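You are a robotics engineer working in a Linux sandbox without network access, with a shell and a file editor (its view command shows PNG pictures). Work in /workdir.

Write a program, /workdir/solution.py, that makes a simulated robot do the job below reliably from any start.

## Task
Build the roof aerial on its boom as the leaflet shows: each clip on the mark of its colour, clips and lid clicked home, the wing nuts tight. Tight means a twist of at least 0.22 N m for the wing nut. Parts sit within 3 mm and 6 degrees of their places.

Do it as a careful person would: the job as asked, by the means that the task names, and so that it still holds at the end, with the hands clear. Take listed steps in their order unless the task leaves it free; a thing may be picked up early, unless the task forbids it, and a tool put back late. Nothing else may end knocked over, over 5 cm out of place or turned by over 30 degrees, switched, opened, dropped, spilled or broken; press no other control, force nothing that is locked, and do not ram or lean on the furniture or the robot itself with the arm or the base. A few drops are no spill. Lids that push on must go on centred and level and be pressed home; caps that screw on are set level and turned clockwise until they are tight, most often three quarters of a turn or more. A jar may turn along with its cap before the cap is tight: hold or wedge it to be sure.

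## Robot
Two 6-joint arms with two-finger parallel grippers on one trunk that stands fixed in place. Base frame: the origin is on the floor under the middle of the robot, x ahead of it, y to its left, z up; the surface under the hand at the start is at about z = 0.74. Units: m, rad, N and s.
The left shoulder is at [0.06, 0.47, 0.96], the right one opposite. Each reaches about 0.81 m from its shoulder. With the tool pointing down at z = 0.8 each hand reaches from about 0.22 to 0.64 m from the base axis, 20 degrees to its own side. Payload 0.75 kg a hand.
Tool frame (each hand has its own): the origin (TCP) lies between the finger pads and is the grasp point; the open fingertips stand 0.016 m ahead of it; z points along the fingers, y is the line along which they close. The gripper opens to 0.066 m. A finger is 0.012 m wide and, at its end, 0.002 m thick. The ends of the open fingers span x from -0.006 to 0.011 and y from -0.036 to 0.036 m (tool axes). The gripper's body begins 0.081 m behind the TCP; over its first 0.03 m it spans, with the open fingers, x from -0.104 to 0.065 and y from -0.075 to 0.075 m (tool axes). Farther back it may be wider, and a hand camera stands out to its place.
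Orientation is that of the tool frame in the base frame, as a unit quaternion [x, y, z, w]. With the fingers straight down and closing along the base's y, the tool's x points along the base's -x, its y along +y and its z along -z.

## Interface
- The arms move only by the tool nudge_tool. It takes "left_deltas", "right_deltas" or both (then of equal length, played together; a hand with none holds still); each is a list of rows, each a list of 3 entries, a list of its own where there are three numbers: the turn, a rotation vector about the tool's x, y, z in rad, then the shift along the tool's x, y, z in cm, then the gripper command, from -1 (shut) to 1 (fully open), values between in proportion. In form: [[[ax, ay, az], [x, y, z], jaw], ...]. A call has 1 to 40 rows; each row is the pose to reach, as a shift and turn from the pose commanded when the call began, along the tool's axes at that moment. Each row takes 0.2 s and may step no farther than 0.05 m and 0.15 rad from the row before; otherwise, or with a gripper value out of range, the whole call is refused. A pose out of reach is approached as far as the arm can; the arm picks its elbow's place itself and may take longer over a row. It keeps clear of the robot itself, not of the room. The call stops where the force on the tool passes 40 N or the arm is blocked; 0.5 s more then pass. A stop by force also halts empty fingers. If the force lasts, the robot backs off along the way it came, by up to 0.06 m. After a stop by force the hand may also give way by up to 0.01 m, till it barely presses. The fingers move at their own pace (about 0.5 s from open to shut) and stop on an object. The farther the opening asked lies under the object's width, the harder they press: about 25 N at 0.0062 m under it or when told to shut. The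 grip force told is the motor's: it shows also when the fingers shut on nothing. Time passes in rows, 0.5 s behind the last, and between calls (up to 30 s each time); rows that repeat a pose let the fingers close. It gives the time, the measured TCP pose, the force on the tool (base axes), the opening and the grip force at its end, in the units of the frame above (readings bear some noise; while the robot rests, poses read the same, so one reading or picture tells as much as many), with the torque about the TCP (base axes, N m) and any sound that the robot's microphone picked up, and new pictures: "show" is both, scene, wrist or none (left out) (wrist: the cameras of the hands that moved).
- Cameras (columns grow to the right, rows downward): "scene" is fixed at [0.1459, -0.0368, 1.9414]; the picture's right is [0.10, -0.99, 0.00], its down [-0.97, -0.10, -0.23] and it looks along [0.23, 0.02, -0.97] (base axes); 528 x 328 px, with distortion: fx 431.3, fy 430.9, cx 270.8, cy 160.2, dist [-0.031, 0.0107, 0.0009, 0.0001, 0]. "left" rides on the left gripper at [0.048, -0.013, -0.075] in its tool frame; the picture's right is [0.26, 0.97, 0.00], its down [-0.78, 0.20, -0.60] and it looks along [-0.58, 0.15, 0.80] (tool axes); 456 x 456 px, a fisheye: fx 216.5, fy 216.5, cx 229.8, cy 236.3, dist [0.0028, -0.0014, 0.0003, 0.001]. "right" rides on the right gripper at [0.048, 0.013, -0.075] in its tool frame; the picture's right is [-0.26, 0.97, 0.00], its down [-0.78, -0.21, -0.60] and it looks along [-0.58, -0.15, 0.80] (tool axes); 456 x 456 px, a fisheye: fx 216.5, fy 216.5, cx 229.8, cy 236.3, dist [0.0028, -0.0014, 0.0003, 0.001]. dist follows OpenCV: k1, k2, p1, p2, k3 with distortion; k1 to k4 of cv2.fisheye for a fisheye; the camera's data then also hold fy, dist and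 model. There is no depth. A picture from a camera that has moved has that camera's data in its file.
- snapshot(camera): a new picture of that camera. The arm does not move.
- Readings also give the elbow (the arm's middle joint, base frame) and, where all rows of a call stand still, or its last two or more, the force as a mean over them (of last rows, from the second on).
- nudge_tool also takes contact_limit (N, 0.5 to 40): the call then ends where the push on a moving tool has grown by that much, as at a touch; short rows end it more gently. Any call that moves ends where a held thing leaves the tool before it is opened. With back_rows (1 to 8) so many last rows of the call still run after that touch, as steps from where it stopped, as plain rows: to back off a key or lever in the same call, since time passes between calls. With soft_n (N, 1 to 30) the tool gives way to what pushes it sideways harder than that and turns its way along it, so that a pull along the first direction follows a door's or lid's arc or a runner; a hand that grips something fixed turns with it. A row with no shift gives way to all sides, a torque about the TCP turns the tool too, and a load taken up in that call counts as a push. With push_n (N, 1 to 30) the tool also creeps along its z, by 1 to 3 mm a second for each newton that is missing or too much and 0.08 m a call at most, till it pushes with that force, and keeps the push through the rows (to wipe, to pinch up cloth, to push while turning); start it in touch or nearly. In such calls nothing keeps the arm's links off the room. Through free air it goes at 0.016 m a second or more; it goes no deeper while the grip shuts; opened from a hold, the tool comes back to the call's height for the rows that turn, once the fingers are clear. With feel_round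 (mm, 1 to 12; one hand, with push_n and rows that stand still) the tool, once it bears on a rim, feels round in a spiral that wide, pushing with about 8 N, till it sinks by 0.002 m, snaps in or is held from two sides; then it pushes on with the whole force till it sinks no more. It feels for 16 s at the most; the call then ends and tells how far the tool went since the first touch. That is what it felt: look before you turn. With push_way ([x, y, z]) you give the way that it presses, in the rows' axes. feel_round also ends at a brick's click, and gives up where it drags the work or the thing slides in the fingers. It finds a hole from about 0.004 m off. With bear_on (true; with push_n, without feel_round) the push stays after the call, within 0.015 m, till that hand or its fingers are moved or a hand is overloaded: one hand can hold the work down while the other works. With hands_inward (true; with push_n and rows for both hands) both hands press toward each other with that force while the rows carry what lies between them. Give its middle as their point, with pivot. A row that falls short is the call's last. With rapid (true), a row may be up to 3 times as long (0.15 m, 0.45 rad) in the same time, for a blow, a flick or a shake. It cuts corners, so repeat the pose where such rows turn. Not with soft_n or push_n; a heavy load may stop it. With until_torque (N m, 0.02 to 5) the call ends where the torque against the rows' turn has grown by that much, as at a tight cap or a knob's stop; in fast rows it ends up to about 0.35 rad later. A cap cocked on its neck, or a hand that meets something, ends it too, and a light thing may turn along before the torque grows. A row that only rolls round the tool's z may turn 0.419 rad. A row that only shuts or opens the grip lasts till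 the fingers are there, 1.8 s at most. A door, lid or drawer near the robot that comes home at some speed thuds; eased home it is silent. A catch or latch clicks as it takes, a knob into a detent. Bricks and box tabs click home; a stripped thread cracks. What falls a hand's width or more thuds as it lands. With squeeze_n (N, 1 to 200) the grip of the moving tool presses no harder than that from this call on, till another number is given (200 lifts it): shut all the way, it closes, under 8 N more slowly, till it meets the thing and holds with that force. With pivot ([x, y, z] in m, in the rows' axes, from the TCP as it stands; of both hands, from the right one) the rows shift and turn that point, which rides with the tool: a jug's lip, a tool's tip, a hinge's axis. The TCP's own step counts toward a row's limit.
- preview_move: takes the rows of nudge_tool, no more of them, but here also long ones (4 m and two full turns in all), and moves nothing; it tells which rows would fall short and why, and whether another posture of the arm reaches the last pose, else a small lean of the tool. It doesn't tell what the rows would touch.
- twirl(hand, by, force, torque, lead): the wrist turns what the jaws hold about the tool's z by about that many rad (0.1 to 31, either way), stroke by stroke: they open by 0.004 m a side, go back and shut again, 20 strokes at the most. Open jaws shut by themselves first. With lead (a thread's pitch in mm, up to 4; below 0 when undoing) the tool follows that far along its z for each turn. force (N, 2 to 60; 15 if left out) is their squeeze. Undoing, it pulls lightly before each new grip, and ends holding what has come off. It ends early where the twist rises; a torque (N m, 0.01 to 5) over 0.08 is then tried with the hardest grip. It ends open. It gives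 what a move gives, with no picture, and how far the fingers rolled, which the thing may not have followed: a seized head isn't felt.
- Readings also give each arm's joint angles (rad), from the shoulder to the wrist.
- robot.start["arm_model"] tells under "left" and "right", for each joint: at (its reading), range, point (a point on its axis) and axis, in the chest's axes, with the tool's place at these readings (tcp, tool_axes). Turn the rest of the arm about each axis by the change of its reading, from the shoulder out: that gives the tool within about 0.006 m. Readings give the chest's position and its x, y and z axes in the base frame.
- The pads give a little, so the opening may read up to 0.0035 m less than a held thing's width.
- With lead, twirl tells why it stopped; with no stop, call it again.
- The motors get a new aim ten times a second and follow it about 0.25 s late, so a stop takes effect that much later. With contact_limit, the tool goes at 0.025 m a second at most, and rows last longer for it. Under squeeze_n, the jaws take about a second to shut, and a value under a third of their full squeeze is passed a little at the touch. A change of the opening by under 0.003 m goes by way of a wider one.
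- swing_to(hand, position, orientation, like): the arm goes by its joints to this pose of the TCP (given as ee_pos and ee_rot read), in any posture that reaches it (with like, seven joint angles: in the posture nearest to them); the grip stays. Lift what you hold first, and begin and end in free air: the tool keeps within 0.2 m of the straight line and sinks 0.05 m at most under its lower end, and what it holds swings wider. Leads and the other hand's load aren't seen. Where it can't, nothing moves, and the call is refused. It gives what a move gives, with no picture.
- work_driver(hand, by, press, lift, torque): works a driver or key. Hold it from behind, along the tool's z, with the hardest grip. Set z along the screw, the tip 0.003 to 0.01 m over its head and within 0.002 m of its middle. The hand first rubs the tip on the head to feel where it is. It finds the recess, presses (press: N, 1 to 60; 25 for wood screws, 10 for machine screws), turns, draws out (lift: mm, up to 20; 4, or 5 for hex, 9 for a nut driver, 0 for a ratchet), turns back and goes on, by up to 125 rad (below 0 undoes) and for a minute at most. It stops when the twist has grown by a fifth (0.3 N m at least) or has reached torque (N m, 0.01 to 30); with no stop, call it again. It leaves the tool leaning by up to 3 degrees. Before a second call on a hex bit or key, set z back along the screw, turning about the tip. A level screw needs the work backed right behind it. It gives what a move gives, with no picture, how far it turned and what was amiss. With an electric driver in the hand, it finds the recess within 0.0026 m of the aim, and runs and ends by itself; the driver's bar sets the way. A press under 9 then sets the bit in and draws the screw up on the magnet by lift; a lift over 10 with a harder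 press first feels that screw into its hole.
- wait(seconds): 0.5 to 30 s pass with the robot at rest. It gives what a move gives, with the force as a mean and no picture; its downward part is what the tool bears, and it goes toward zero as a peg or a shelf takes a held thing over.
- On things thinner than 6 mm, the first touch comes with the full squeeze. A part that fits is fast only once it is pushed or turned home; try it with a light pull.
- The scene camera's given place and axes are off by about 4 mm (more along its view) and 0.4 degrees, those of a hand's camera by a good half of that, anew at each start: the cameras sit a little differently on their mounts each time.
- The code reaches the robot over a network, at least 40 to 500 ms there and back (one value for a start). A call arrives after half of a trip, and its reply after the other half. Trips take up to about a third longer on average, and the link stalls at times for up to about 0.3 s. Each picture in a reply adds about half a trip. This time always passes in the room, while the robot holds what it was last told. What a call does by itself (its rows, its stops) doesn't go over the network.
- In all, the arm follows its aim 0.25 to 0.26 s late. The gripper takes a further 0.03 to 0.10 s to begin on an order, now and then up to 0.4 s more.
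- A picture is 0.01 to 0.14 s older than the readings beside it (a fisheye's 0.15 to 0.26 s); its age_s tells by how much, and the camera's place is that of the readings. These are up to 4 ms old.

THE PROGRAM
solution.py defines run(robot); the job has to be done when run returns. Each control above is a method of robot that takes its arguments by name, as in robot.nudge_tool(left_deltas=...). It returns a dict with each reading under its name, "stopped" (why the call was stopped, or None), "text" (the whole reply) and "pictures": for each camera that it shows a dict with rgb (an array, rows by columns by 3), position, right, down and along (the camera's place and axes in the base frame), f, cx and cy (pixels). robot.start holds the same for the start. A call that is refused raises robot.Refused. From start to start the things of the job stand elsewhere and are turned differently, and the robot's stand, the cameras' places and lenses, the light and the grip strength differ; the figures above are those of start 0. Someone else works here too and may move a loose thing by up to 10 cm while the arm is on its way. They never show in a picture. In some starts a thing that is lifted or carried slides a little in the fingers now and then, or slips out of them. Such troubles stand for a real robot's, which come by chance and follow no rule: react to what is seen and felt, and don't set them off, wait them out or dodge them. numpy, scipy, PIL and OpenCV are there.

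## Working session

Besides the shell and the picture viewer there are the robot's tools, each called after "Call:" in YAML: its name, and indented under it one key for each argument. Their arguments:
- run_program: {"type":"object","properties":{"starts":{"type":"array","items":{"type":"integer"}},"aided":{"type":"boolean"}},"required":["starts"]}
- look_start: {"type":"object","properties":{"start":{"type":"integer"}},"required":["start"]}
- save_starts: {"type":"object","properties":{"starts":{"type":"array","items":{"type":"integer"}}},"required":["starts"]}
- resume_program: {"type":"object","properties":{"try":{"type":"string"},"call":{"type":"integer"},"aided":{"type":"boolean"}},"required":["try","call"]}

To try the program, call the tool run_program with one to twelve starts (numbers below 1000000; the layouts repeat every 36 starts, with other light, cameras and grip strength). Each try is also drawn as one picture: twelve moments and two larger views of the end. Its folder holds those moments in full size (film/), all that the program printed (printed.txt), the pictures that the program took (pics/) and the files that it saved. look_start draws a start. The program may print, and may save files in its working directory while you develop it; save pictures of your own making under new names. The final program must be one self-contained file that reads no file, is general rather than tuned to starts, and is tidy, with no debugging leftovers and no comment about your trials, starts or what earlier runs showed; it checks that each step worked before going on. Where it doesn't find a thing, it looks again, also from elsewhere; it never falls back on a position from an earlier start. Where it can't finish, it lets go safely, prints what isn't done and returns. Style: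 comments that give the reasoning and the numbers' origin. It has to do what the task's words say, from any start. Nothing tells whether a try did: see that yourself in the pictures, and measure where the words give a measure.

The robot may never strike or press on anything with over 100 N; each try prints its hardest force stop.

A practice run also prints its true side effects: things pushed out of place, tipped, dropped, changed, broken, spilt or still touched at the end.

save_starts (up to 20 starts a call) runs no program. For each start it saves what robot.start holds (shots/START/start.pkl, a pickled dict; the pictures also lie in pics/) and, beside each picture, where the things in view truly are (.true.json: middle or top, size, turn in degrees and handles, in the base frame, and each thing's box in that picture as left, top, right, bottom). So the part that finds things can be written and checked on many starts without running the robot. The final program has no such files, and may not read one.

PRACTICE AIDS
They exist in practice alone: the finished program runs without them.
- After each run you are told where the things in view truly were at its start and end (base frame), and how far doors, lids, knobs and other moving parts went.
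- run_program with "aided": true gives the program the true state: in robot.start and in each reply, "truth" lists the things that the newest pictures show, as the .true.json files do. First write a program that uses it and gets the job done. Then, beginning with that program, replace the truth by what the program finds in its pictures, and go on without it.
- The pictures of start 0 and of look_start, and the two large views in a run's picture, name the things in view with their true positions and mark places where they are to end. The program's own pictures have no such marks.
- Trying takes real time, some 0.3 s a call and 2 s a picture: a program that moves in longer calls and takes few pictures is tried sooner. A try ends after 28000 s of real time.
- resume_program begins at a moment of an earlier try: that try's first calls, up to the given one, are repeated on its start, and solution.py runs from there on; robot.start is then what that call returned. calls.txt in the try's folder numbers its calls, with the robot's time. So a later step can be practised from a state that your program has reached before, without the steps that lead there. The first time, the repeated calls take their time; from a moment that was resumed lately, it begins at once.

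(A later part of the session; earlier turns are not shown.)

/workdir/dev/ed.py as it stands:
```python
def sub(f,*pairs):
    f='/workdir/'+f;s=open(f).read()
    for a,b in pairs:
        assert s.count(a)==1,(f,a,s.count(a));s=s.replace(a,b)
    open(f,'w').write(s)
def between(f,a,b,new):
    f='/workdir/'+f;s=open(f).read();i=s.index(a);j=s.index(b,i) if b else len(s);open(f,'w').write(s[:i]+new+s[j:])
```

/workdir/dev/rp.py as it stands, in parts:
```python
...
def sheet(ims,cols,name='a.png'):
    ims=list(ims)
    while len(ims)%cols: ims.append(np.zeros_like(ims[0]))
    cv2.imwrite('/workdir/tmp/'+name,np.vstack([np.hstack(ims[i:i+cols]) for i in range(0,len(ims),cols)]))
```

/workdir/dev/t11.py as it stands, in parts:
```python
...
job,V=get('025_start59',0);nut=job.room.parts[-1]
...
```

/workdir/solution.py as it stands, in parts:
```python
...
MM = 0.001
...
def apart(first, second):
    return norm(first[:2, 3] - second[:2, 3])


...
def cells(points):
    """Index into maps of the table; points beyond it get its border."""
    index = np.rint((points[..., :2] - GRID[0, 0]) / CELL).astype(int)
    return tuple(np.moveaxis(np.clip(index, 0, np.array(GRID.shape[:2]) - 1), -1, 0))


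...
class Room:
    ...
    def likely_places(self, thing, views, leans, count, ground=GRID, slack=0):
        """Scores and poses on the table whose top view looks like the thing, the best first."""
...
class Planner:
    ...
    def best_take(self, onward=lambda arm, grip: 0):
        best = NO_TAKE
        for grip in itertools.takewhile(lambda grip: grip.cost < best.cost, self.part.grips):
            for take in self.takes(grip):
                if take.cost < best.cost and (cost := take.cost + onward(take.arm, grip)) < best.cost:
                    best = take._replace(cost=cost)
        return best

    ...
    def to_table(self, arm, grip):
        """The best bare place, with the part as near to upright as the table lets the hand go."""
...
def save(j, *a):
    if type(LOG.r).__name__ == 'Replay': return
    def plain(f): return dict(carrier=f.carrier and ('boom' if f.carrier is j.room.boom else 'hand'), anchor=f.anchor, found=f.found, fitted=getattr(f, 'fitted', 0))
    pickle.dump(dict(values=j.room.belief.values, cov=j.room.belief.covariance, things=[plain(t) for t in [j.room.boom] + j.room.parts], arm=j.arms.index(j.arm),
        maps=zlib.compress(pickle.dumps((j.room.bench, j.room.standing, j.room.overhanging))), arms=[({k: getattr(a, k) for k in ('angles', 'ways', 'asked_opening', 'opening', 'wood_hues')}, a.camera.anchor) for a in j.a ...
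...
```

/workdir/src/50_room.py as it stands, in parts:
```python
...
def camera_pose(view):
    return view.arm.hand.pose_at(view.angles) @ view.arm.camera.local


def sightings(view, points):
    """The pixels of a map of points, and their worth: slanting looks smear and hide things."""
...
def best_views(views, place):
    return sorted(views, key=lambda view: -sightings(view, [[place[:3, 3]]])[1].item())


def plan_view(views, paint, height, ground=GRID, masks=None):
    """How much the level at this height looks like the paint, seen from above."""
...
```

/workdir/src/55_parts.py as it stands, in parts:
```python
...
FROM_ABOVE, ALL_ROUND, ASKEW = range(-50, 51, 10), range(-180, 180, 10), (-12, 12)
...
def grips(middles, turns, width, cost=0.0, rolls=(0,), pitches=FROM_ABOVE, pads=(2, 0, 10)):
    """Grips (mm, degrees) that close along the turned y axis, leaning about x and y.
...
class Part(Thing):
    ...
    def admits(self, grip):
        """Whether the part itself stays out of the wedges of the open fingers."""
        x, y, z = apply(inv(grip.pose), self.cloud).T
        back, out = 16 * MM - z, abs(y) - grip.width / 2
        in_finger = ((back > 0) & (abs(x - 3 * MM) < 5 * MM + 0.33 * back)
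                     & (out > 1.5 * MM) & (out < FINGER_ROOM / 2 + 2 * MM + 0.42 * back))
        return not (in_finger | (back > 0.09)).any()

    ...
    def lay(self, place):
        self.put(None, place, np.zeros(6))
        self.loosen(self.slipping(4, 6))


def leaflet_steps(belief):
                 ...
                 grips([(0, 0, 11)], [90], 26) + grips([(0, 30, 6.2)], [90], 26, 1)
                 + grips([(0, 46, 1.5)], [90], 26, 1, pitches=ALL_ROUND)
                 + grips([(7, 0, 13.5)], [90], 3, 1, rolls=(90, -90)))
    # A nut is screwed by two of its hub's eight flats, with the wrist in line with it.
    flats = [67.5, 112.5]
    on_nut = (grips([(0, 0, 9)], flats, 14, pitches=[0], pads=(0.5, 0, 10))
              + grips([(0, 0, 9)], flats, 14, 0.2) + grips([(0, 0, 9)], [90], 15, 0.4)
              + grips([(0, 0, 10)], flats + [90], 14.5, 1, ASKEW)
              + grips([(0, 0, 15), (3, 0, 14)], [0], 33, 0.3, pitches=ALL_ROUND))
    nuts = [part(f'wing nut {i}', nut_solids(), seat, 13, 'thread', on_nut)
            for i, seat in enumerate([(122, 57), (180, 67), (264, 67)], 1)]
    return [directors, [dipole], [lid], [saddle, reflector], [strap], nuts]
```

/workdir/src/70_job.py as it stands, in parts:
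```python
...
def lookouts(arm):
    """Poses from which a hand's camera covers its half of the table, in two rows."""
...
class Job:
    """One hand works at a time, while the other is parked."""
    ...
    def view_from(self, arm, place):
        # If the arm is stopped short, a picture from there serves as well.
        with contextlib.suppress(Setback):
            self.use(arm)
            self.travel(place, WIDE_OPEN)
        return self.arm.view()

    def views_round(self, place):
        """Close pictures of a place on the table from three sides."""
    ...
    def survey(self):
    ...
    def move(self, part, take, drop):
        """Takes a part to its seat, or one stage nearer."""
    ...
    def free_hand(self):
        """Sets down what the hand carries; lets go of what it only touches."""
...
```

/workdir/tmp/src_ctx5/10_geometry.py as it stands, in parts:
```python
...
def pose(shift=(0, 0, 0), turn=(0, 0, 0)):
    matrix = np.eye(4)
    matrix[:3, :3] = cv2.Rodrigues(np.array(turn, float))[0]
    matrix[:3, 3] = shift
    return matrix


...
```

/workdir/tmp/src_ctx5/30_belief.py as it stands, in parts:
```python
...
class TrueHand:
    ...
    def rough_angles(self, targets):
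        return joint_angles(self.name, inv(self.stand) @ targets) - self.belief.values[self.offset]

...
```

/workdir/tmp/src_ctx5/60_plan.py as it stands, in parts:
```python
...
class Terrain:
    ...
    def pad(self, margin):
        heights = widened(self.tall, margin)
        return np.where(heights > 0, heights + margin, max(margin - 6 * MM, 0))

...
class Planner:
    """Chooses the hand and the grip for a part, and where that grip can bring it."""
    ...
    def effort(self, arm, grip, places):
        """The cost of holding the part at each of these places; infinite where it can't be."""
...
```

```bash
cd /workdir && cat src/70_job.py
```

```text
# ---------------------------------------------------------------- the job

class DeadEnd(Exception):
    """The job cannot be finished."""


# How far the boom shifts in its cradle when a part goes on, and each kind of part on its seat.
BOOM_PLAY = doubt((0.5, 0.3, 0), (0, 0, 0.1))
SEAT_PLAY = {'click': doubt(0.1, 0.2), None: doubt((0.4, 0.4, 0.1), 0.4),
             'thread': doubt(0.2, (0.5, 0.5, 25))}
# Where to try a part, round its seat as seen (mm): the pictures are good to about 1 mm.
AIMS = ((0, 0), (0, 0), (0.7, -0.7), (-0.7, 0.7), (-0.7, -0.7), (0.7, 0.7))
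# A nut rests on its stud this far over its seat, six turns of the thread.
THREAD = 6 * MM
# The task's 0.22 N m, the wrist's friction of up to 0.11 N m, and 0.2 N m to spare.
TIGHT = 0.53
# Where the wrist ends a stroke (rad), which leaves it half a radian to draw a nut tight.
STROKE_END = 2.4
FINGERTIPS = np.array([3, 0, 16]) * MM


def play_between_pads(grip):
    """Between the pads a part can slide, and swivel about the line of their closing."""
    closing = abs(grip.pose[:3, 1])
    return doubt(0.6 - 0.55 * closing, 0.2 + closing) * (1 if grip.firm else 1.5)


def parking(arm):
    return pose((0.3, -0.44 * HANDS[arm.name], 1.0)) @ FINGERS_DOWN


def lookouts(arm):
    """Poses from which a hand's camera covers its half of the table, in two rows."""
    side = -HANDS[arm.name]
    # The right hand keeps inside its shoulder, for a wall may stand just beyond.
    lanes = [side * y for y in (0.6, 0.44, 0.28, 0.12) if side * y > -0.5]
    near = [pose((0.36, y, 0.96)) for y in lanes] + [pose((0.45, lanes[-1], 0.96))]
    far = [pose((0.53, y, 0.96), (0, 0, y - shoulder(arm.name)[1])) @ pose(turn=(0, -0.35, 0))
           for y in lanes[::-1]]
    return [place @ FINGERS_DOWN for place in near + far]


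class Job:
    """One hand works at a time, while the other is parked."""

    def __init__(self, robot):
        belief = Belief()
        self.arms = [Arm(robot, name, belief) for name in HANDS]
        self.steps = leaflet_steps(belief)
        self.room = Room(belief, sum(self.steps, []))

    # ------------------------------------------------------------ getting about, looking

    def travel(self, target, opening=None):
        """Goes round what is in the way, with the narrower of the old and the new opening."""
        arm = self.arm
        if opening and opening < arm.asked_opening:
            arm.set_opening(opening)
        arm.follow(Terrain(self.room, [arm.held]).route(arm, target))
        if opening and opening > arm.asked_opening:
            arm.set_opening(opening)

    def use(self, arm):
        if arm is not self.arm:
            self.travel(parking(self.arm))
            self.arm = arm

    def view_from(self, arm, place):
        # If the arm is stopped short, a picture from there serves as well.
        with contextlib.suppress(Setback):
            self.use(arm)
            self.travel(place, WIDE_OPEN)
        return self.arm.view()

    def views_round(self, place):
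        """Close pictures of a place on the table from three sides."""
        terrain, spot = Terrain(self.room), np.r_[place[:2, 3], TABLE]
        arm = min(self.arms, key=lambda arm: norm(spot - shoulder(arm.name)))
        x, y, _ = spot - shoulder(arm.name)
        for turn in (-1.6, 0, 1.6):
            for back, slant in itertools.product((0.09, 0.13, 0.18), np.arange(0, 1, 0.15)):
                post = (pose(spot, (0, 0, np.arctan2(y, x))) @ pose(turn=(0, -slant, 0))
                        @ about_z(turn) @ FINGERS_DOWN @ pose((0, 0, -back)))
                if (np.isfinite(strain(arm.hand.rough_angles(post)))
                        and not terrain.hits_hand(post[None], WIDE_OPEN, 16 * MM)):
                    view = self.view_from(arm, post)
                    self.room.observe(view, [self.room.boom])
                    yield view
                    break

    def survey(self):
        room, views = self.room, []
        for arm in self.arms:
            arm.follow([arm.hand.angles_for(parking(arm))])
        for shift in (0, -0.03):
            for arm in self.arms:
                views += [self.view_from(arm, pose((shift, -shift, 0)) @ place)
                          for place in lookouts(arm)]
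                room.observe_fingers(arm, views)
            if room.find_boom(views):
                break
        else:
            raise DeadEnd('the boom is not to be seen')
        # The large parts go first, as bits of them look like the small ones.
        for part in sorted(room.parts, key=lambda part: -norm(part.shape.high)):
            guesses = room.likely_places(part, views, [UPRIGHT], 4)
            any(room.find(part, views, [guess]) for guess in guesses)
        room.chart(views)

    def seek(self, part):
        """Looks for a part near where it last was, then everywhere, and closely at each hint."""
        room, last = self.room, part.pose
        for reach in (0.27, np.inf):
            views = [self.view_from(arm, place) for arm in self.arms for place in lookouts(arm)
                     if apart(place, last) < reach]
            hints = [place for _, place in room.likely_places(part, views, part.rests, 3)]
            for hint in hints + [last]:
                close = list(self.views_round(hint))
                row, column = np.maximum(cells(hint[:3, 3]), 100)
                ground = GRID[row - 100:row + 100, column - 100:column + 100]
                guesses = [guess for rest in part.rests
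                           for guess in room.likely_places(part, close, [rest], 2, ground)]
                if room.find(part, close, guesses, [PROPPED_UP]):
                    return
        raise DeadEnd(f'the {part.name} is not to be seen')

    def look(self, part, leeway):
        """Measures a part, which may have moved by about so much; gives whether it was seen."""
        room, view = self.room, self.arm.view()
        near = [other for other in room.things(but=part)[1:] if apart(other.pose, part.pose) < 0.13]
        for other in near + [part]:
            if not other.carrier:
                other.loosen(other.slipping(1.5, 2))
        room.observe(view, [room.boom] + near)
        return room.observe(view, [part], [leeway, 3 * leeway])[part].good

    def look_at_held(self):
        return self.look(self.arm.held, 3 * play_between_pads(self.arm.grip))

    def nearest_seat(self, part):
        on_boom = inv(self.room.boom.pose) @ part.pose
        return min(part.seats, key=lambda seat: norm(step_between(seat, on_boom)))

    def off_seat(self, part):
        """How far a part is from its seat: sideways, upward and in angle."""
        step = step_between(self.room.boom.pose @ self.nearest_seat(part), part.pose)
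        return norm(step[:2]), step[2], norm(step[3:5] if part.fixing == 'thread' else step[3:])

    def is_seated(self, part, aside=3 * MM, above=2.5 * MM):
        return np.less(self.off_seat(part), (aside, above, 6 * DEGREE)).all()

    # ------------------------------------------------------------ handling

    def grasp(self, part, take):
        self.use(take.arm)
        arm, grip, expected = take.arm, take.grip, part.pose
        self.travel(raised(part.pose @ grip.pose @ BACKED, 15 * MM), grip.width + FINGER_ROOM)
        part.found = self.look(part, part.slipping(1.5, 2))
        if not part.found:
            raise Setback('it is not where it was')
        if norm(apply(part.pose - expected, part.cloud), axis=1).max() > 6 * MM:
            raise Setback('it has moved')
        arm.settle(part.pose @ grip.pose @ BACKED, doubt((1.5, 1.5, 3), 2))
        arm.held, arm.grip = part, grip
        arm.settle(part.pose @ grip.pose)
        arm.set_opening(0)
        # The pads give by up to 3.5 mm.
        if arm.shut_on_nothing or not -4.5 * MM < arm.opening - grip.width < 3 * MM:
            raise Setback('the fingers missed it')
        self.note_held(part)

    def note_held(self, part):
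        # The pads centre the part and square it up; along them it stays as it was seen.
        hand, grip = self.arm.hand, self.arm.grip
        miss = step_between(grip.pose, inv(part.pose) @ hand.pose) * (1, 0, 1, 0, 1, 0)
        part.put(hand, inv(nudged(grip.pose, miss)), play_between_pads(grip) + FIT_FLOOR)

    def lift(self, take):
        arm = self.arm
        if len(take.way_out):
            arm.follow([arm.hand.angles_for(place @ take.grip.pose) for place in take.way_out])
        arm.slide(raised(arm.hand.pose, 0.04), 0.015)
        self.look_at_held()

    def back_off(self):
        with contextlib.suppress(Setback):
            self.arm.slide(self.arm.hand.pose @ BACKED)
            self.arm.slide(raised(self.arm.hand.pose, 15 * MM))

    def release(self):
        arm = self.arm
        # A hand that still pushed would drop as it opens.
        arm.ease()
        arm.set_opening(max(arm.grip.width, arm.opening) + FINGER_ROOM)
        arm.held = None
        self.back_off()

    def set_down(self, part, place):
        arm = self.arm
        self.travel(raised(place, 25 * MM) @ arm.grip.pose)
        self.look_at_held()
        # The hand keeps to the pose that was planned, even if the part has swivelled in it.
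        landing = place @ arm.grip.pose @ part.local
        sunk = apply(place, part.cloud)[:, 2].min() - apply(landing, part.cloud)[:, 2].min()
        arm.slide(raised(place, min(sunk, 8 * MM) - 2 * MM) @ arm.grip.pose, 0.005)
        part.lay(place)
        self.release()
        part.found = place[2, 2] > 0.99 and self.look(part, part.slipping(3, 3))

    def line_up(self, part, seat):
        """Brings the held part over a seat, until a picture shows it there."""
        for _ in range(3):
            self.arm.settle(raised(self.room.boom.pose @ seat, part.hover) @ inv(part.local),
                            doubt((0.9, 0.9, 3), 1.2))
            self.look_at_held()
            miss = step_between(self.room.boom.pose @ seat, part.pose)
            if norm(miss[:2]) < 1 * MM and norm(miss[3:]) < 2 * DEGREE:
                break

    def press(self, part):
        """Lowers the held part onto its seat, and gives whether it went on."""
        arm = self.arm
        arm.lower(part.hover + 10 * MM)
        if part.fixing == 'click' and self.off_seat(part)[1] < 8 * MM:
            arm.push_to_click(4)
        self.room.boom.loosen(BOOM_PLAY)
        if part.fixing == 'click' and arm.clicked:
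            return True
        # Under the full push the part would creep up between the pads.
        arm.ease(kept=0.3)
        seen = self.look_at_held()
        if part.fixing == 'thread':
            # Steel shows badly on metal, so the hand's height will do. Atop its stud a nut
            # stands at least 2 mm higher than on the thread.
            return self.is_seated(part, 2.5 * MM, THREAD + 1.2 * MM)
        return seen and self.is_seated(part, 1.5 * MM if part.fixing == 'click' else 3 * MM)

    def insert(self, part, seat):
        arm = self.arm
        arm.clicked = False
        self.travel(raised(self.room.boom.pose @ seat, part.hover + 15 * MM) @ inv(part.local))
        for x, y in AIMS:
            self.look_at_held()
            bearable = doubt((3, 3, 6), (7, 7, 45)) if part.fixing == 'thread' else doubt(7, 15)
            if norm(step_between(inv(arm.grip.pose), part.local) / bearable) > 1:
                raise Setback('it has slid in the fingers')
            self.line_up(part, pose((x * MM, y * MM, 0)) @ seat)
            hovering = arm.hand.pose
            if self.press(part):
                return
            if part.fixing == 'thread':
                # Had the thread caught after all, the boom would come up with the nut.
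                arm.roll(-0.6, 0.3)
            arm.slide(raised(hovering, 5 * MM))
        raise Setback('it does not go home')

    def regrip(self, nut, height):
        """Goes half a turn back round the wings, and shuts with the tips so high over the seat."""
        arm, seat = self.arm, (self.room.boom.pose @ nut.seats[0])[:3, 3]

        def over_stud(tips):
            heading = np.arctan2(-arm.hand.pose[0, 1], arm.hand.pose[1, 1])
            return raised(pose(seat, (0, 0, heading)), tips + FINGERTIPS[2]) @ FINGERS_DOWN

        arm.ease()
        # The wings span 34 mm; the tips rise so as to pass over the strap's hump.
        arm.set_opening(43 * MM)
        if arm.rolled > np.pi + LOWEST[5]:
            arm.settle(over_stud(13 * MM), doubt(3, 4))
            arm.roll(-np.pi, 0.4)
        arm.settle(over_stud(height), doubt((1.3, 1.3, 2), 2))
        arm.set_opening(0)
        if arm.opening < 8 * MM:
            raise Setback('the fingers missed its hub')

    def tighten(self):
        """Turns on in small steps, each adding about 0.1 N m once a nut bears; gives if tight."""
        arm = self.arm
        for _ in range(12):
            if arm.torque[2] < TIGHT and arm.rolled < HIGHEST[5]:
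                arm.roll(0.1, 0.3)
        tight = arm.torque[2] >= TIGHT
        # The wrist unwinds, so as not to flick on as the fingers open.
        arm.roll(-0.04, 0.3)
        return tight

    def screw(self, nut):
        """Half a turn at a time. Should the hub slip, the fingers' edges drive the wings."""
        arm, turns, misses = self.arm, 0, 0
        arm.roll(min(1.5, STROKE_END - arm.rolled), 0.3, until_torque=0.2)
        self.note_on_boom(nut)
        for _ in range(26):
            try:
                # The tips keep 3 mm over the foot of the nut, which sinks 1 mm a turn.
                self.regrip(nut, max(THREAD + (3 - turns) * MM, 5.5 * MM) - misses * MM)
            except Setback:
                misses += 1
                if misses > 2:
                    raise
                self.release()
                self.room.boom.loosen(BOOM_PLAY)
                self.room.observe(arm.view(), [self.room.boom])
                continue
            start, misses = arm.rolled, 0
            stopped = arm.roll(STROKE_END - start, 0.3, until_torque=0.2)
            turns += (arm.rolled - start) / (2 * np.pi)
            # A rising twist before the fourth of the six turns is a rub, not the seat.
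            if stopped and turns > 3.5 and self.tighten():
                nut.put(arm.hand, inv(arm.grip.pose), SEAT_PLAY['thread'])
                return
        raise DeadEnd(f'{nut.name} does not get tight')

    def thumb(self, part):
        """Presses a clip home with the shut fingertips, which cannot slide down it as pads do."""
        arm = self.arm
        way = apply(part.pose, part.shape.high * (0, 0, 1)) - apply(arm.hand.pose, FINGERTIPS)
        over = raised(pose(way) @ arm.hand.pose, 10 * MM)
        arm.set_opening(3 * MM)
        with contextlib.suppress(Setback):
            arm.settle(over, doubt((1.5, 1.5, 3), 3))
            arm.lower(40 * MM)
            arm.push_to_click(6)
        self.back_off()
        arm.set_opening(arm.grip.width + FINGER_ROOM)

    def note_on_boom(self, part):
        part.put(self.room.boom, self.nearest_seat(part), SEAT_PLAY[part.fixing])

    def fasten(self, part):
        """Lets go of a part on its seat, and checks that it stays there."""
        if part.fixing == 'thread':
            self.screw(part)
        self.note_on_boom(part)
        self.release()
        if part.fixing == 'click' and not self.arm.clicked:
            self.thumb(part)
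        self.room.boom.loosen(BOOM_PLAY)
        self.look(part, doubt(2, 3))
        # A clip that has not clicked stands only 1 mm proud, so the sound must tell.
        part.fitted = {'click': self.arm.clicked, 'thread': True,
                       None: self.is_seated(part)}[part.fixing]
        if not part.fitted:
            raise Setback('it does not sit right')

    def move(self, part, take, drop):
        """Takes a part to its seat, or one stage nearer."""
        self.grasp(part, take)
        self.lift(take)
        if drop.seat is None:
            self.set_down(part, drop.place)
        else:
            self.insert(part, drop.seat)
            self.fasten(part)

    def free_hand(self):
        """Sets down what the hand carries; lets go of what it only touches."""
        arm, part = self.arm, self.arm.held
        for _ in range(2):
            if arm.held and part.carrier is arm.hand and not arm.shut_on_nothing:
                place = Planner(self.room, self.arms, part).to_table(arm, arm.grip).place
                with contextlib.suppress(Setback):
                    if place is None:
                        arm.lower(arm.hand.pose[2, 3] - TABLE)
                        break
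                    self.set_down(part, place)
        if arm.held:
            part.lay(part.pose)
            part.found = False
            self.release()

    # ------------------------------------------------------------ the order of work

    def next_move(self, due):
        """A part to move, how to take it and where to."""
        planner = functools.partial(Planner, self.room, self.arms)
        loose = [part for part in self.room.parts if not part.fitted]

        def shut_in_by(part):
            seat = self.room.boom.pose @ part.seats[0]
            return [other for other in loose if other is not part and apart(other.pose, seat) < 0.3
                    and planner(other, loose, [part]).best_take().cost
                    > planner(other, loose).best_take().cost + 0.8]

        in_the_way = []
        for part in due:
            plan = planner(part)
            take = plan.best_take(lambda *hold: plan.onward(*hold).cost)
            hindered = shut_in_by(part) if take.arm else [part]
            if not hindered:
                return part, take, plan.onward(take.arm, take.grip)
            in_the_way += hindered
        # Each part that is due would shut another one in, or is itself hemmed in by one.
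        for part in in_the_way:
            for other in sorted(loose, key=lambda other: apart(other.pose, part.pose))[:5]:
                if planner(part, [other]).best_take().arm:
                    later = planner(other, fitted=set(loose[:loose.index(other)] + due) - {other})
                    take = planner(other).best_take(lambda *hold: later.to_table(*hold).cost)
                    if take.arm:
                        return other, take, later.to_table(take.arm, take.grip)
        raise DeadEnd(f'no hand gets at the {in_the_way[0].name}')

    def build(self):
        self.survey()
        tries = collections.Counter()
        for step in self.steps:
            while due := [part for part in step if not part.fitted]:
                for part in self.room.parts:
                    if not part.found:
                        self.seek(part)
                part, take, drop = self.next_move(due)
                tries[part] += 1
                if tries[part] > 10:
                    raise DeadEnd(f'the {part.name} was tried too often')
                try:
                    self.move(part, take, drop)
                except Setback as setback:
                    print(f'Trying the {part.name} again: {setback}.')
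                    self.free_hand()


def run(robot):
    job = Job(robot)
    try:
        job.build()
    except (DeadEnd, Setback) as reason:
        job.free_hand()
        left = ', '.join(part.name for part in job.room.parts if not part.fitted)
        print(f'Stopped: {reason}. Not fitted: {left}.')
    with contextlib.suppress(Setback):
        job.travel(parking(job.arm))
```

```bash
cd /workdir && cat dev/t11.py && cat dev/sim.py && cat dev/mk.sh && cat dev/lay.py && ls tmp | head -80
```

```text
from t1 import *
def get(run,state):
    robot=Replay(run);job=Job(robot);V=views_of(run,job);load(job,pickle.load(open(f'../runs/{run}/state{state}.pk','rb')) if state else pickle.load(open('../tmp/s59.pk','rb')));return job,V
if not os.path.exists('../tmp/s59.pk'):
    job,V,T=perceive('025_start59')
    class L:r=0;log=[0]
    solution.LOG=L;save(job);os.rename('state0.pk','../tmp/s59.pk');del solution.LOG
job,V=get('025_start59',0);nut=job.room.parts[-1]
if __name__=='__main__':
    print([(round(float(s),2),q[:2,3]*1e3) for s,q in job.room.likely_places(nut,V,nut.rests,5)])
    nut.lay(pose((.756-.001,.319-.005,.74),(0,0,np.radians(14))));nut.found=True
    P=Planner(job.room,job.arms,nut);arm=job.arms[0]
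    for roll in (-45,-35,-25,-12,0,12,25,35,45):
        ok=[]
        for turn in range(-90,90,10):
            for pitch in range(-70,71,5):
                c=min(P.effort(arm,g,nut.pose[None])[0] for g in grips([(0,0,15)],[turn],25,1,[roll],[pitch]))
                if np.isfinite(c):ok.append((turn,pitch,round(float(c),1)))
        print(roll,ok)
    print(arm.belief if 0 else job.room.belief.values[arm.hand.offset]*1e3,job.arms[0].robot.start['arm_model']['left'] if 0 else '')
"""Ideal kinematic dry run of the planner on true layouts."""
from rp import *
import os
def layout(s):
    f=f'/workdir/tmp/truth{s}.pk'
    if os.path.exists(f): return pickle.load(open(f,'rb'))
    return truth0(s)
class Fake:
    def __init__(s): s.start=pickle.load(open('/workdir/shots/0/start.pkl','rb'))
def follow(a,W,pace=0):
    if np.isnan(W).any(): raise Setback('out of reach')
    a.angles=np.array(W[-1]);a.hand.read(a.angles)
def set_opening(a,o): a.asked_opening=min(o,.066);a.opening=a.asked_opening or a.grip.width
Arm.follow=follow;Arm.set_opening=set_opening
Arm.lower=lambda a,f:a.slide(raised(a.hand.pose,.01-f))
def seek(j,p):
    up=p.pose[2,:3];ax=int(abs(up[0])>abs(up[1]));a=5*round(np.degrees(np.arctan2(-up[0] if ax else up[1],up[2]))/5);q=p.pose@inv(p.leaning(ax,a));q[2,3]=TABLE;r=p.tips_to(ax,a);p.lay(q@p.leaning(ax,r));p.found=True;OUT.append('(%d:%d>%d)'%(ax,a,r))
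Job.seek=seek
Job.look=lambda *a:True;Arm.ease=lambda *a,**k:0
def press(j,p): j.arm.lower(p.hover+.01);j.arm.clicked=True;return True
Job.press=press
Job.screw=lambda j,n:0
OUT=[]
_route=Terrain.route
def route(t,a,g):
    r=_route(t,a,g);W=[a.angles]+r;P=np.array([a.hand.pose_at(q) for x,y in zip(W,W[1:]) for q in np.linspace(x,y,int(norm((x-y)*SWEEP)/.005)+2)])
    h=t.hits_hand(P,a.opening,0)
    if a.held:h|=t.hits(P@a.held.local,a.held.cloud,0)
    if h.any(): OUT.append('ROUTEHIT%s/%d'%(np.flatnonzero(h)[[0,-1]],len(h)))
    return r
Terrain.route=route
_move=Job.move
def move(j,p,take,ch):
    OUT.append('%s:%s%d%s%s'%(p.name[:3] if 'nut' not in p.name else 'n'+p.name[-1],take.arm.name[0].upper(),round(np.degrees(np.arccos(-take.grip.pose[2,2]))),'' if take.grip.firm else 'w%d'%round(take.grip.width*1e3),'s%d'%len(take.way_out) if len(take.way_out) else ''));_move(j,p,take,ch)
    if not p.fitted: OUT[-1]+='>'
Job.move=move
def setup(s,seed=0):
    T=[t for t in layout(s) if 'size' in t];job=Job(Fake());room=job.room
    b=[t for t in T if 'boom' in t['name']]
    if not b: return None
    bx,by=b[0]['centre'][:2];rest=list(T)
    for th in [room.boom]+room.parts:
        t=next((t for t in rest if t['name'].endswith(th.name.rstrip(' 123'))),None)
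        if t: rest.remove(t);p=true_pose(t);p[2,3]=TABLE;th.put(None,p,doubt(1,1));th.found=True
        else: th.fitted=th.found=True
    cov=np.ones(GRID.shape[:2],np.float32);L=[t for t in T if 'leaf' in t['name'] and t['centre'][1]<by+.3]
    def rect(c,yaw,x0,x1,hy): q=(GRID-c)@about_z(yaw)[:2,:2];return (q[...,0]>x0)&(q[...,0]<x1)&(abs(q[...,1])<hy)
    if L: m=rect(L[0]['centre'][:2],np.radians(L[0]['yaw']+90),-.0775,1,.21)
    else:
        tk=room.taken(.012);m=next(m for dx in (.16,.175,.19,.21,.25,.3) for dy in (0,.03,-.03,.06,-.06,.09) if not((m:=rect((bx+dx,by+dy),0,0,1,.21))&tk).any())
    cov[m|rect((bx+.274,by+.58),0,-.0775,1,.21)|rect((bx,by+.66),0,-.047,.1,.08)|(GRID[...,0]>bx+.36)]=0
    for p in room.parts:p.found=not p.fitted
    solution.plan_view=lambda *a:cov;room.chart([]);room.parts=[p for p in room.parts if p.found];job.survey=lambda:None
    for a in job.arms:a.follow([a.hand.angles_for(parking(a))])
    if seed:
        rng=np.random.default_rng(seed)
        for p in rng.permutation([p for p in room.parts if p.found])[:5]:
            free=(widened(Terrain(room,[p]).tall,.008)==0)&room.bench
            for _ in range(30):
                a=rng.uniform(0,7);q=pose(rng.uniform(.04,.1)*np.array([np.cos(a),np.sin(a),0]))@p.pose@about_z(rng.normal(0,.4))
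                if free[cells(apply(q,p.cloud))].all() and min(norm(q[:2,3]-shoulder(h)[:2]) for h in HANDS)<.72: p.put(None,q,doubt(1,1));break
    return job
if __name__=='__main__':
    for s in map(int,sys.argv[1:]):
        job=setup(s%36,s//36);OUT.clear();t0=time.time()
        if not job: continue
        try: job.build();r='ok'
        except (DeadEnd,Setback) as e: r='FAIL %s'%e
        print(s,r,'%ds'%(time.time()-t0),len(OUT),' '.join(o for o in OUT if os.environ.get('V') or o[-2:] not in('L0','R0')),flush=True)
#!/bin/bash
# mk.sh [experiment]: dev build with logging
cd /workdir; cat src/[0-9]*.py $(for f in "$@"; do echo dev/$f.py; done) dev/logwrap.py > solution.py; python3 -c "import ast;ast.parse(open('solution.py').read())"
from cam import *
import sys
COL={'red':(0,0,255),'orange':(0,128,255),'yellow':(0,220,220),'green':(0,160,0),'blue':(255,0,0),'purple':(200,0,160),'white':(150,150,150)}
def draw(s,k=280):
    im=np.full((int(.62*k),int(1.42*k),3),255,np.uint8)
    P=lambda x,y:(int((0.78-y)*k*8),int((0.84-x)*k*8))
    for sg in (1,-1):
        cv2.circle(im,P(.06,.47*sg),int(.585*k*8),(200,220,200),1,cv2.LINE_AA,3)
    for t in things(s):
        c=np.array(t['centre'][:2]); a=np.radians(t['yaw']); R=np.array([[np.cos(a),-np.sin(a)],[np.sin(a),np.cos(a)]])
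        pts=c+(np.array([[1,1],[1,-1],[-1,-1],[-1,1]])*np.array(t['size'][:2])/2)@R.T
        cv2.polylines(im,[np.array([P(*p) for p in pts])],True,COL.get(t['name'].split()[0],(0,0,0)),1,cv2.LINE_AA,3)
        if 'boom' in t['name']:
            cv2.line(im,P(c[0]+.155,c[1]+.23),P(c[0]+.155,c[1]-.19),(120,120,220),1,cv2.LINE_AA,3)
    cv2.putText(im,str(s),(5,15),0,.5,(0,0,0),1); im[-1]=0; im[:,-1]=0
    return im
if __name__=='__main__': sheet([draw(s) for s in range(36)],4,'a.png')
019_start36.pk
019_start37.pk
019_start38.pk
019_start39.pk
019_start40.pk
019_start41.pk
019_start42.pk
019_start43.pk
019_start44.pk
019_start45.pk
019_start46.pk
019_start47.pk
V.pkl
V2.pkl
a.png
b.png
col.pkl
fr.npy
keep.py
l0.png
l1.png
l2.png
list
m0.png
m1.png
m2.png
o1
o11.txt
o17.txt
o2
o2.txt
o3
o4
s59.pk
sim_all
simcopy
slim_009_start11.pk
slim_009_start17.pk
slim_009_start2.pk
slim_009_start33.pk
slim_019_start36.pk
slim_019_start37.pk
slim_019_start38.pk
slim_019_start39.pk
slim_019_start40.pk
slim_019_start41.pk
slim_019_start42.pk
slim_019_start43.pk
slim_019_start44.pk
slim_019_start45.pk
slim_019_start46.pk
slim_019_start47.pk
slim_021_start59.pk
slim_024_start37.pk
slim_024_start41.pk
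slim_024_start44.pk
slim_024_start46.pk
slim_024_start51.pk
slim_024_start52.pk
slim_024_start54.pk
slim_025_start38.pk
slim_025_start40.pk
slim_025_start47.pk
slim_025_start48.pk
slim_025_start53.pk
slim_025_start54.pk
slim_025_start59.pk
src_ctx3
src_ctx5
sv_019_start36.pk
sv_019_start37.pk
sv_019_start38.pk
sv_019_start39.pk
sv_019_start40.pk
sv_019_start41.pk
sv_019_start42.pk
sv_019_start43.pk
sv_019_start44.pk
sv_019_start45.pk
sv_019_start46.pk
```

```bash
cd /workdir && cat dev/trace.py dev/logwrap.py dev/ed.py dev/s1.py dev/t1.py dev/rp.py
```

```text
# ---- dev only: trace
TR = []
def say(*a):
    if 'LOG' not in globals(): return
    TR.append('%d ' % (BASE + len(LOG.log) - 1) + ' '.join(str(x) for x in a))
    if type(LOG.r).__name__ == 'Replay': print(TR[-1])
    else: open('trace.txt', 'a').write(TR[-1] + '\n')
BASE = 0
def truly(job, th):
    if 'LOG' not in globals(): return
    T = LOG.log[-1][2].get('truth') or []
    c = apply(th.pose, (th.shape.low + th.shape.high) / 2)
    t = min((t for t in T if t['name'].endswith(th.name.rstrip(' 123'))), key=lambda t: norm(t['centre'] - c), default=None)
    b = next((t for t in LOG.truth if 'boom' in t['name']), None)
    if not t or not b: return ''
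    e = apply(inv(job.room.boom.pose), c); r = apply(inv(true_pose(b)), np.array(t['centre']))
    return 'true %s %s/%s err %s %.0f/%.0f' % ((r * 1e3).round(), t['yaw'], t['tilt'], (e - r) * 1e3, (np.arctan2(th.pose[1, 0], th.pose[0, 0]) / DEGREE - t['yaw']) % 180 - 90, np.arccos(min(1, th.pose[2, 2])) / DEGREE)
def wrap(cls, name, before=None, after=None):
    f = getattr(cls, name)
    def g(*a, **k):
        if before: before(*a, **k)
        try: r = f(*a, **k)
        except (Setback, DeadEnd) as e:
            if name in ('move', 'build', 'regrip'): say('!!!', name, e)
            raise
        if after: after(r, *a, **k)
        return r
    setattr(cls, name, g)
FITS = {}
def save(j, *a):
    if type(LOG.r).__name__ == 'Replay': return
    def plain(f): return dict(carrier=f.carrier and ('boom' if f.carrier is j.room.boom else 'hand'), anchor=f.anchor, found=f.found, fitted=getattr(f, 'fitted', 0))
    pickle.dump(dict(values=j.room.belief.values, cov=j.room.belief.covariance, things=[plain(t) for t in [j.room.boom] + j.room.parts], arm=j.arms.index(j.arm),
        maps=zlib.compress(pickle.dumps((j.room.bench, j.room.standing, j.room.overhanging))), arms=[({k: getattr(a, k) for k in ('angles', 'ways', 'asked_opening', 'opening', 'wood_hues')}, a.camera.anchor) for a in j.arms]), open('state%d.pk' % (BASE + len(LOG.log) - 1), 'wb'))
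def load(j, S):
    j.room.belief.values, j.room.belief.covariance = S['values'], S['cov']; j.arm = j.arms[S['arm']]
    j.room.bench, j.room.standing, j.room.overhanging = pickle.loads(zlib.decompress(S['maps']))
    for t, d in zip([j.room.boom] + j.room.parts, S['things']): t.__dict__.update(d); t.carrier = d['carrier'] and j.room.boom
    for a, (d, c) in zip(j.arms, S['arms']): a.__dict__.update(d); a.camera.anchor = c; a.hand.angles = a.angles
import zlib
wrap(Room, "observe", after=lambda r, *a, **k: FITS.update(r))
wrap(Room, 'find', after=lambda r, room, th, v, *x: (not r or len(v) < 16) and say('find', th.name, r, len(v), th.pose[:3, 3] * 1e3, 'tilt %.0f' % np.degrees(np.arccos(min(1, th.pose[2, 2])))))
wrap(Job, 'seek', before=lambda j, p: say('seek', p.name), after=lambda r, j, p: say('  sought', truly(j, p)))
wrap(Job, 'free_hand', before=lambda j: say('free_hand', j.arm.held and j.arm.held.name))
wrap(Arm, 'roll', after=lambda r, a, ang, *x, **k: ang > 0 and say('  roll %.2f w%.1f at %.2f tz %.2f Fz %.0f z %.1f' % (ang, a.opening * 1e3, a.rolled, a.torque[2], a.force[2], a.hand.pose[2, 3] * 1e3)))
wrap(Job, 'next_move', before=save)
wrap(Job, 'build')
wrap(Job, 'regrip')
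wrap(Job, 'move', before=lambda j, p, t, c: say('== t%.0f' % LOG.last('clock'), p.name, t.arm.name, 'tilt %.0f w%.0f firm %d slide %d cost %.1f' % (np.degrees(np.arccos(-t.grip.pose[2, 2])), t.grip.width * 1e3, t.grip.firm, len(t.way_out), t.cost), 'seat' if c.seat is not None else 'table %s lean %.0f' % (c.place[:2, 3] * 1e3, np.degrees(np.arccos(min(1, c.place[2, 2]))))))
wrap(Job, 'look', after=lambda r, j, p, d: say('  look' if r else '  BADLOOK', 'held' if j.arm.held else 'free', 'w%.1f' % (j.arm.opening * 1e3), 'boom %.2f part %.2f %.2f' % (FITS[j.room.boom].support, FITS[p].support, FITS[p].contrast), truly(j, p), 'off %s' % (np.array(j.off_seat(p)) / (MM, MM, DEGREE)) if j.off_seat(p)[0] < .02 else ''))
wrap(Job, 'press', after=lambda r, j, p: say('  press', r, 'click', j.arm.clicked, 'Fz', [o[j.arm.name + '_contact_force'][2] for n, k, o in LOG.log[-6:] if n == 'nudge_tool'], np.array(j.off_seat(p)) / (MM, MM, DEGREE)))
wrap(Job, 'thumb', after=lambda r, j, p: say('  thumb', j.arm.clicked, [o[j.arm.name + '_contact_force'][2] for n, k, o in LOG.log[-10:-3]]))
wrap(Job, 'screw', after=lambda r, j, p: say('  tight', [o[j.arm.name + '_torque'][2] for n, k, o in LOG.log[-8:]]))
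wrap(Arm, 'play', after=lambda r, a, *x, **k: (r or LOG.log[-1][2].get('heard')) and say('  *', LOG.log[-1][2].get('heard'), (r or '')[:80]))


# ---- dev only
import pickle, time, traceback
np.set_printoptions(suppress=True, precision=1, linewidth=200)
WALL = globals().get('WALL', 4200)
class Logged:
    def __init__(s, robot):
        s.r = robot; s.t0 = time.time(); s.start = robot.start; s.Refused = robot.Refused; s.log = [('start', {}, dict(robot.start))]; s.truth = list(robot.start.get('truth', []))
    def last(s, key): return next(o[key] for _, _, o in s.log[::-1] if key in o)
    def __getattr__(s, name):
        def f(**kw):
            if time.time() - s.t0 > WALL: raise TimeoutError
            o = getattr(s.r, name)(**kw); s.log.append((name, kw, dict(o, pictures={c: {k: v for k, v in p.items() if k != 'rgb'} for c, p in (o.get('pictures') or {}).items()})))
            if o.get('pictures'):
                for t in o.get('truth', []):
                    c = [k for k, x in enumerate(s.truth) if x['name'] == t['name']]
                    d = [norm(np.subtract(s.truth[k]['centre'], t['centre'])) for k in c]
                    if not c or t['name'] == 'wing nut' and len(c) < 3 and min(d) > .01: s.truth.append(t)
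                    else: s.truth[c[int(np.argmin(d))]] = t
            return o
        return f
def true_pose(t): return pose((t['centre'][0], t['centre'][1], TABLE if 'boom' in t['name'] else t['centre'][2] - t['size'][2] / 2), (0, 0, np.radians(t['yaw'] + 90)))
_run = run
def run(robot):
    global LOG
    LOG = Logged(robot); t0 = time.process_time(); w0 = time.time()
    try: _run(LOG)
    except Exception: print(traceback.format_exc()[-600:])
    finally:
        if type(robot).__name__ != 'Replay': pickle.dump(LOG.log, open('log.pkl', 'wb'))
        print('calls', len(LOG.log), 'pics', sum(len(o.get('pictures') or ()) for _, _, o in LOG.log), 'cpu %.0f' % (time.process_time() - t0), 'wall %.0f' % (time.time() - w0), 'MB', __import__('resource').getrusage(0).ru_maxrss // 1000)
def sub(f,*pairs):
    f='/workdir/'+f;s=open(f).read()
    for a,b in pairs:
        assert s.count(a)==1,(f,a,s.count(a));s=s.replace(a,b)
    open(f,'w').write(s)
def between(f,a,b,new):
    f='/workdir/'+f;s=open(f).read();i=s.index(a);j=s.index(b,i) if b else len(s);open(f,'w').write(s[:i]+new+s[j:])
import re,sys,glob
for f in sorted(glob.glob('/workdir/runs/%s*/trace.txt'%sys.argv[1])):
    print(f.split('/')[3]);cur=None;out=[];last=''
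    for l in open(f):
        m=re.match(r'(\d+) == t\d+ (.*) (left|right) tilt (\d+).*(seat|table)',l)
        if m: out.append([m[1],m[2][:3]+m[2][-1]*m[2][-1].isdigit()+':'+m[3][0].upper()+m[4]+('>' if m[5]=='table' else '')])
        m=re.search(r'true \[(.*?)\] (\S+)/(\d+)',l)
        if m: last='(%s;%s)'%(','.join(x.rstrip('.') for x in m[1].split()),m[3])
        m=re.search(r'press (\w+) click (\w+)',l)
        if m: out[-1].append(('+' if m[2]=='True' else 'o') if m[1]=='True' else last)
        if '!!!' in l and out: out[-1].append('!')
    print('  '+' '.join(('@'+o[0]+' ' if len(o)>3 else '')+''.join(o[1:]) for o in out[:int(sys.argv[2]) if len(sys.argv)>2 else 30]))
from rp import *
def views_of(run,job):
    V=[];arms=job.arms
    for n,k,o in arms[0].robot.L[1:]:
        if n=='snapshot':
            (h,p),=o['pictures'].items()
            if h!='scene':V.append(View(arms[h=='right'],p));V[-1].truth=o.get('truth',[])
        else:
            for a in arms:a.take_readings(o);a.hand.read(a.angles)
        if len(V)==16: break
    return V
def perceive(run):
    robot=Replay(run);job=Job(robot);room=job.room;V=views_of(run,job);T={}
    for v in V:
        for t in v.truth: T[t['name'],tuple(np.round(t['centre'],2))]=t
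    T=list(T.values()) or truth0(int(run.split('start')[1])%36)
    it=iter(V);solution.lookouts=lambda a:[np.eye(4) for v in V if v.arm is a];job.view_from=lambda *a:next(it)
    for a in job.arms:a.follow=lambda *a:0
    S=collections.defaultdict(list);ob=room.observe;lp=room.likely_places;H={}
    def observe(v,ths,*a):
        r=ob(v,ths,*a)
        for t,f in r.items():S[t].append((f.support,f.contrast))
        return r
    def likely(t,*a):
        r=lp(t,*a);H[t]=[s for s,_ in r];return r
    room.observe=observe;room.likely_places=likely
    t0=time.time();job.survey();b=room.boom
    pickle.dump({t.name:(S[t][-4:],H[t],t.found) for t in room.parts},open('/workdir/tmp/sv_%s.pk'%run,'wb'))
    def er(th):
        try: return err(th,T)-e
        except ValueError: return np.zeros(3)
    e=err(b,T);print(run,'%.0fs'%(time.time()-t0),e,[(th.name,th.found,er(th)) for th in room.parts if not th.found or (abs(er(th))>(6,6,6)).any()],flush=True)
    return job,V,T
if __name__=='__main__':
    for r in sys.argv[1:]: perceive(r)
import os;os.environ['OPENBLAS_NUM_THREADS']='1'
import sys,json;sys.path[:0]=[os.environ.get('SOL','/workdir'),'/workdir/dev']
import solution
from solution import *
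from slim import full,slim
from cam import things as truth0
class Replay:
    class Refused(Exception): pass
    def __init__(s,run): s.L=full(run);s.start=s.L[0][2];s.i=0
    def __getattr__(s,name):
        def f(**kw):
            s.i+=1;assert s.L[s.i][0]==name,(s.i,name,s.L[s.i][0]);return s.L[s.i][2]
        return f
def err(th,T):
    c=[true_pose(t) for t in T if th.name.rstrip(' 123') in t['name']];d=min((step_between(p,th.pose) for p in c),key=lambda d:norm(d[:3]))
    return np.r_[min(((th.pose-p)[:2,3] for p in c),key=norm)*1e3,(d[5]/DEGREE+90)%180-90]
def draw(view,fits,k=2,roi=None):
    im=cv2.resize((255*(np.clip(view.rgb[...,::-1],0,255)/255.)**.7).astype(np.uint8),None,fx=k,fy=k,interpolation=cv2.INTER_CUBIC)
    for f in fits:
        if hasattr(f,'outline'):
            for x,y in f.outline.pixels(f.place): cv2.circle(im,(int(((x+.5)*k-.5)*8),int(((y+.5)*k-.5)*8)),5,(0,255,0) if f.good else (0,0,255),-1,cv2.LINE_AA,3)
    return im if roi is None else im[roi[1]*k:roi[3]*k,roi[0]*k:roi[2]*k]
def sheet(ims,cols,name='a.png'):
    ims=list(ims)
    while len(ims)%cols: ims.append(np.zeros_like(ims[0]))
    cv2.imwrite('/workdir/tmp/'+name,np.vstack([np.hstack(ims[i:i+cols]) for i in range(0,len(ims),cols)]))
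```

```bash
cd /workdir/dev && ./mk.sh trace && cat > t12.py <<'EOF'
from t11 import *
room=job.room
p=pose((.756,.319,.74))
ims=[]
for v in best_views(V,p)[:4]:
    px,w=sightings(v,[[p[:3,3]]]);x,y=px[0,0].astype(int);print(x,y,w,camera_pose(v)[:3,3]*1e3)
    c=np.pad(v.rgb,((60,60),(60,60),(0,0)))[y:y+120,x:x+120,::-1].astype(np.uint8)
    ims.append(cv2.resize(c,None,fx=2.5,fy=2.5,interpolation=cv2.INTER_CUBIC))
sheet(ims,4)
a=np.dstack([plan_view(V,'table',.008),plan_view(V,'steel',.012),np.minimum(room.standing*10,1)*.5+room.bench*.2])
cv2.imwrite('../tmp/b.png',(a[::-1,::-1]*255).astype(np.uint8))
EOF
python3 t12.py
```

```text
265 201 [[0.]] [ 451.1  274.1 1012.7]
363 202 [[0.]] [ 454.1  127.7 1015.8]
289 296 [[0.]] [ 392.6  102.5 1036.2]
67 159 [[0.]] [ 458.9  575.9 1012.7]
```

View /workdir/tmp/a.png

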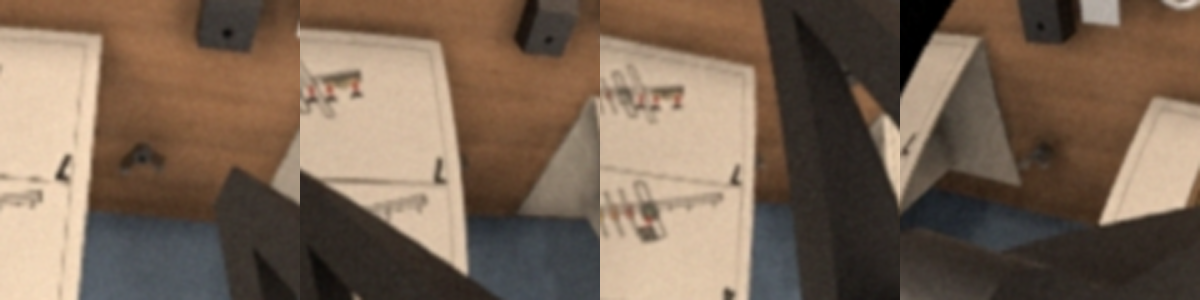

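View /workdir/tmp/b.png

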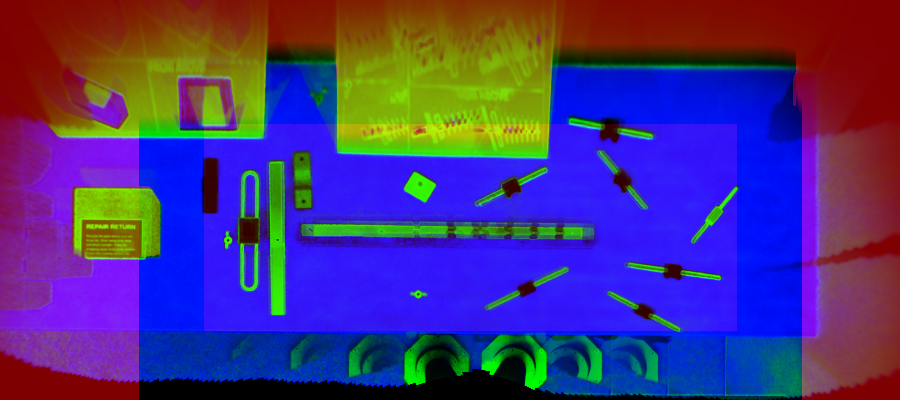

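```bash
cd /workdir/dev && cat > t13.py <<'EOF'
from t11 import *
nut.lay(pose((.756-.001,.319-.005,.74),(0,0,np.radians(14))));nut.found=True
P=Planner(job.room,job.arms,nut);arm=job.arms[0]
print(job.room.belief.values[arm.hand.offset]*1e3)
for z,w in ((9,28),(11,28),(13,28)):
    ok=[]
    for turn in range(-90,90,5):
        for pitch in range(-70,71,10):
            G=grips([(0,0,z)],[turn],w,1,[0],[pitch])
            c=min(P.effort(arm,g,nut.pose[None])[0] for g in G)
            if np.isfinite(c):ok.append((turn,pitch,round(float(c),1),nut.admits(G[0])))
    print(z,ok)
for turn in (-30,-40,-50,-55,-60,-67.5):
  for pitch in (-40,-50,-60):
    for g in grips([(0,0,9)],[turn],14,1,[0],[pitch])[:1]: print(turn,pitch,arm.hand.rough_angles(nut.pose@g.pose).round(2).tolist())
EOF
python3 t13.py
```

```text
[ 10.6 -14.    7.5  -1.8 -42.2 -16. ]
9 [(-40, -50, 2.9, True)]
11 [(-40, -50, 2.8, True), (-35, -50, 3.2, True)]
13 [(-40, -50, 2.8, True), (-35, -50, 3.1, True)]
-30 -40 [0.19, 1.21, 0.7, 0.09, 0.58, -0.12]
-30 -50 [0.19, 1.14, 0.95, 0.29, 0.24, -0.32]
-30 -60 [0.19, 1.13, 1.08, 2.6, 0.17, -2.63]
-40 -40 [0.16, 1.24, 0.64, 0.32, 0.65, -0.47]
-40 -50 [0.14, 1.16, 0.9, 0.78, 0.37, -0.93]
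-40 -60 [0.13, 1.15, 1.03, 1.81, 0.32, -1.96]
-50 -40 [0.12, 1.31, 0.49, 0.46, 0.8, -0.72]
-50 -50 [0.1, 1.21, 0.79, 0.88, 0.55, -1.15]
-50 -60 [0.08, 1.2, 0.93, 1.49, 0.5, -1.75]
-55 -40 [0.1, 1.41, 0.29, 0.48, 0.94, -0.78]
-55 -50 [0.08, 1.25, 0.7, 0.88, 0.66, -1.2]
-55 -60 [0.06, 1.24, 0.84, 1.38, 0.6, -1.69]
-60 -40 [0.09, nan, nan, nan, nan, nan]
-60 -50 [0.06, 1.32, 0.57, 0.86, 0.78, -1.22]
-60 -60 [0.03, 1.29, 0.73, 1.28, 0.71, -1.63]
-67.5 -40 [0.07, nan, nan, nan, nan, nan]
-67.5 -50 [0.04, nan, nan, nan, nan, nan]
-67.5 -60 [0.01, 1.43, 0.44, 1.13, 0.9, -1.5]
```

```bash
cd /workdir/dev && python3 - <<'EOF'
from ed import *
between('src/70_job.py','    def seek(self, part):','            for hint in hints','''    def sweeps(self, last):
        """Sets of pictures in which to look for a thing: near its last place, then all over."""
        for reach in (0.27, np.inf):
            yield [self.view_from(arm, place) for arm in self.arms for place in lookouts(arm)
                   if apart(place, last) < reach]
        # The lookouts see the table's far strip only at a slant, and past the leaflets.
        for y in np.arange(0.7, -0.7, -0.1):
            if not self.room.standing[cells(np.array([0.75, y]))]:
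                yield list(self.views_round(pose((0.75, y, 0))))

    def seek(self, part):
        """Looks for a part, upright or fallen, and closely at each hint of it."""
        room, last = self.room, part.pose
        for views in self.sweeps(last):
            hints = [place for _, place in room.likely_places(part, views, part.rests, 3)]
''')
sub('src/70_job.py',('''        # The pads give by up to 3.5 mm.
        if arm.shut_on_nothing or not -4.5 * MM < arm.opening - grip.width < 3 * MM:
''','''        # The pads give by up to 3.5 mm. In a grip that is not firm the part may turn narrower.
        spare = arm.opening - grip.width
        if arm.shut_on_nothing or spare > 3 * MM or grip.firm and spare < -4.5 * MM:
'''))
sub('src/55_parts.py',('''              + grips([(0, 0, 15), (3, 0, 14)], [0], 33, 0.3, pitches=ALL_ROUND))
''','''              + grips([(0, 0, 15), (3, 0, 14)], [0], 33, 0.3, pitches=ALL_ROUND)
              + grips([(0, 0, 11)], range(-45, 46, 5), 31, 1.5, pitches=range(-55, 56, 5)))
'''))
EOF
./mk.sh && cp ../solution.py ../tmp/simcopy/solution.py
cat > xb.py <<'EOF'


def build(self):
    self.survey()
    lost=[p for p in self.room.parts if not p.found]
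    for part in lost:
        for _ in range(2):
            if not part.found: self.seek(part)
            plan=Planner(self.room,self.arms,part);save(self)
            take=plan.best_take(lambda *h:plan.to_table(*h).cost)
            if not take.arm: print('no take');return
            try: self.move(part,take,plan.to_table(take.arm,take.grip));break
            except Setback as e: print(e);self.free_hand()
Job.build=build
WALL=1500
EOF
./mk.sh trace xb
(SOL=/workdir/tmp/simcopy nohup nice python3 sim.py 33 28 19 30 27 35 6 7 9 13 20 21 22 24 25 26 29 31 32 34 23 > ../tmp/sim_all 2>&1 &)
```

```text
(no output)
```

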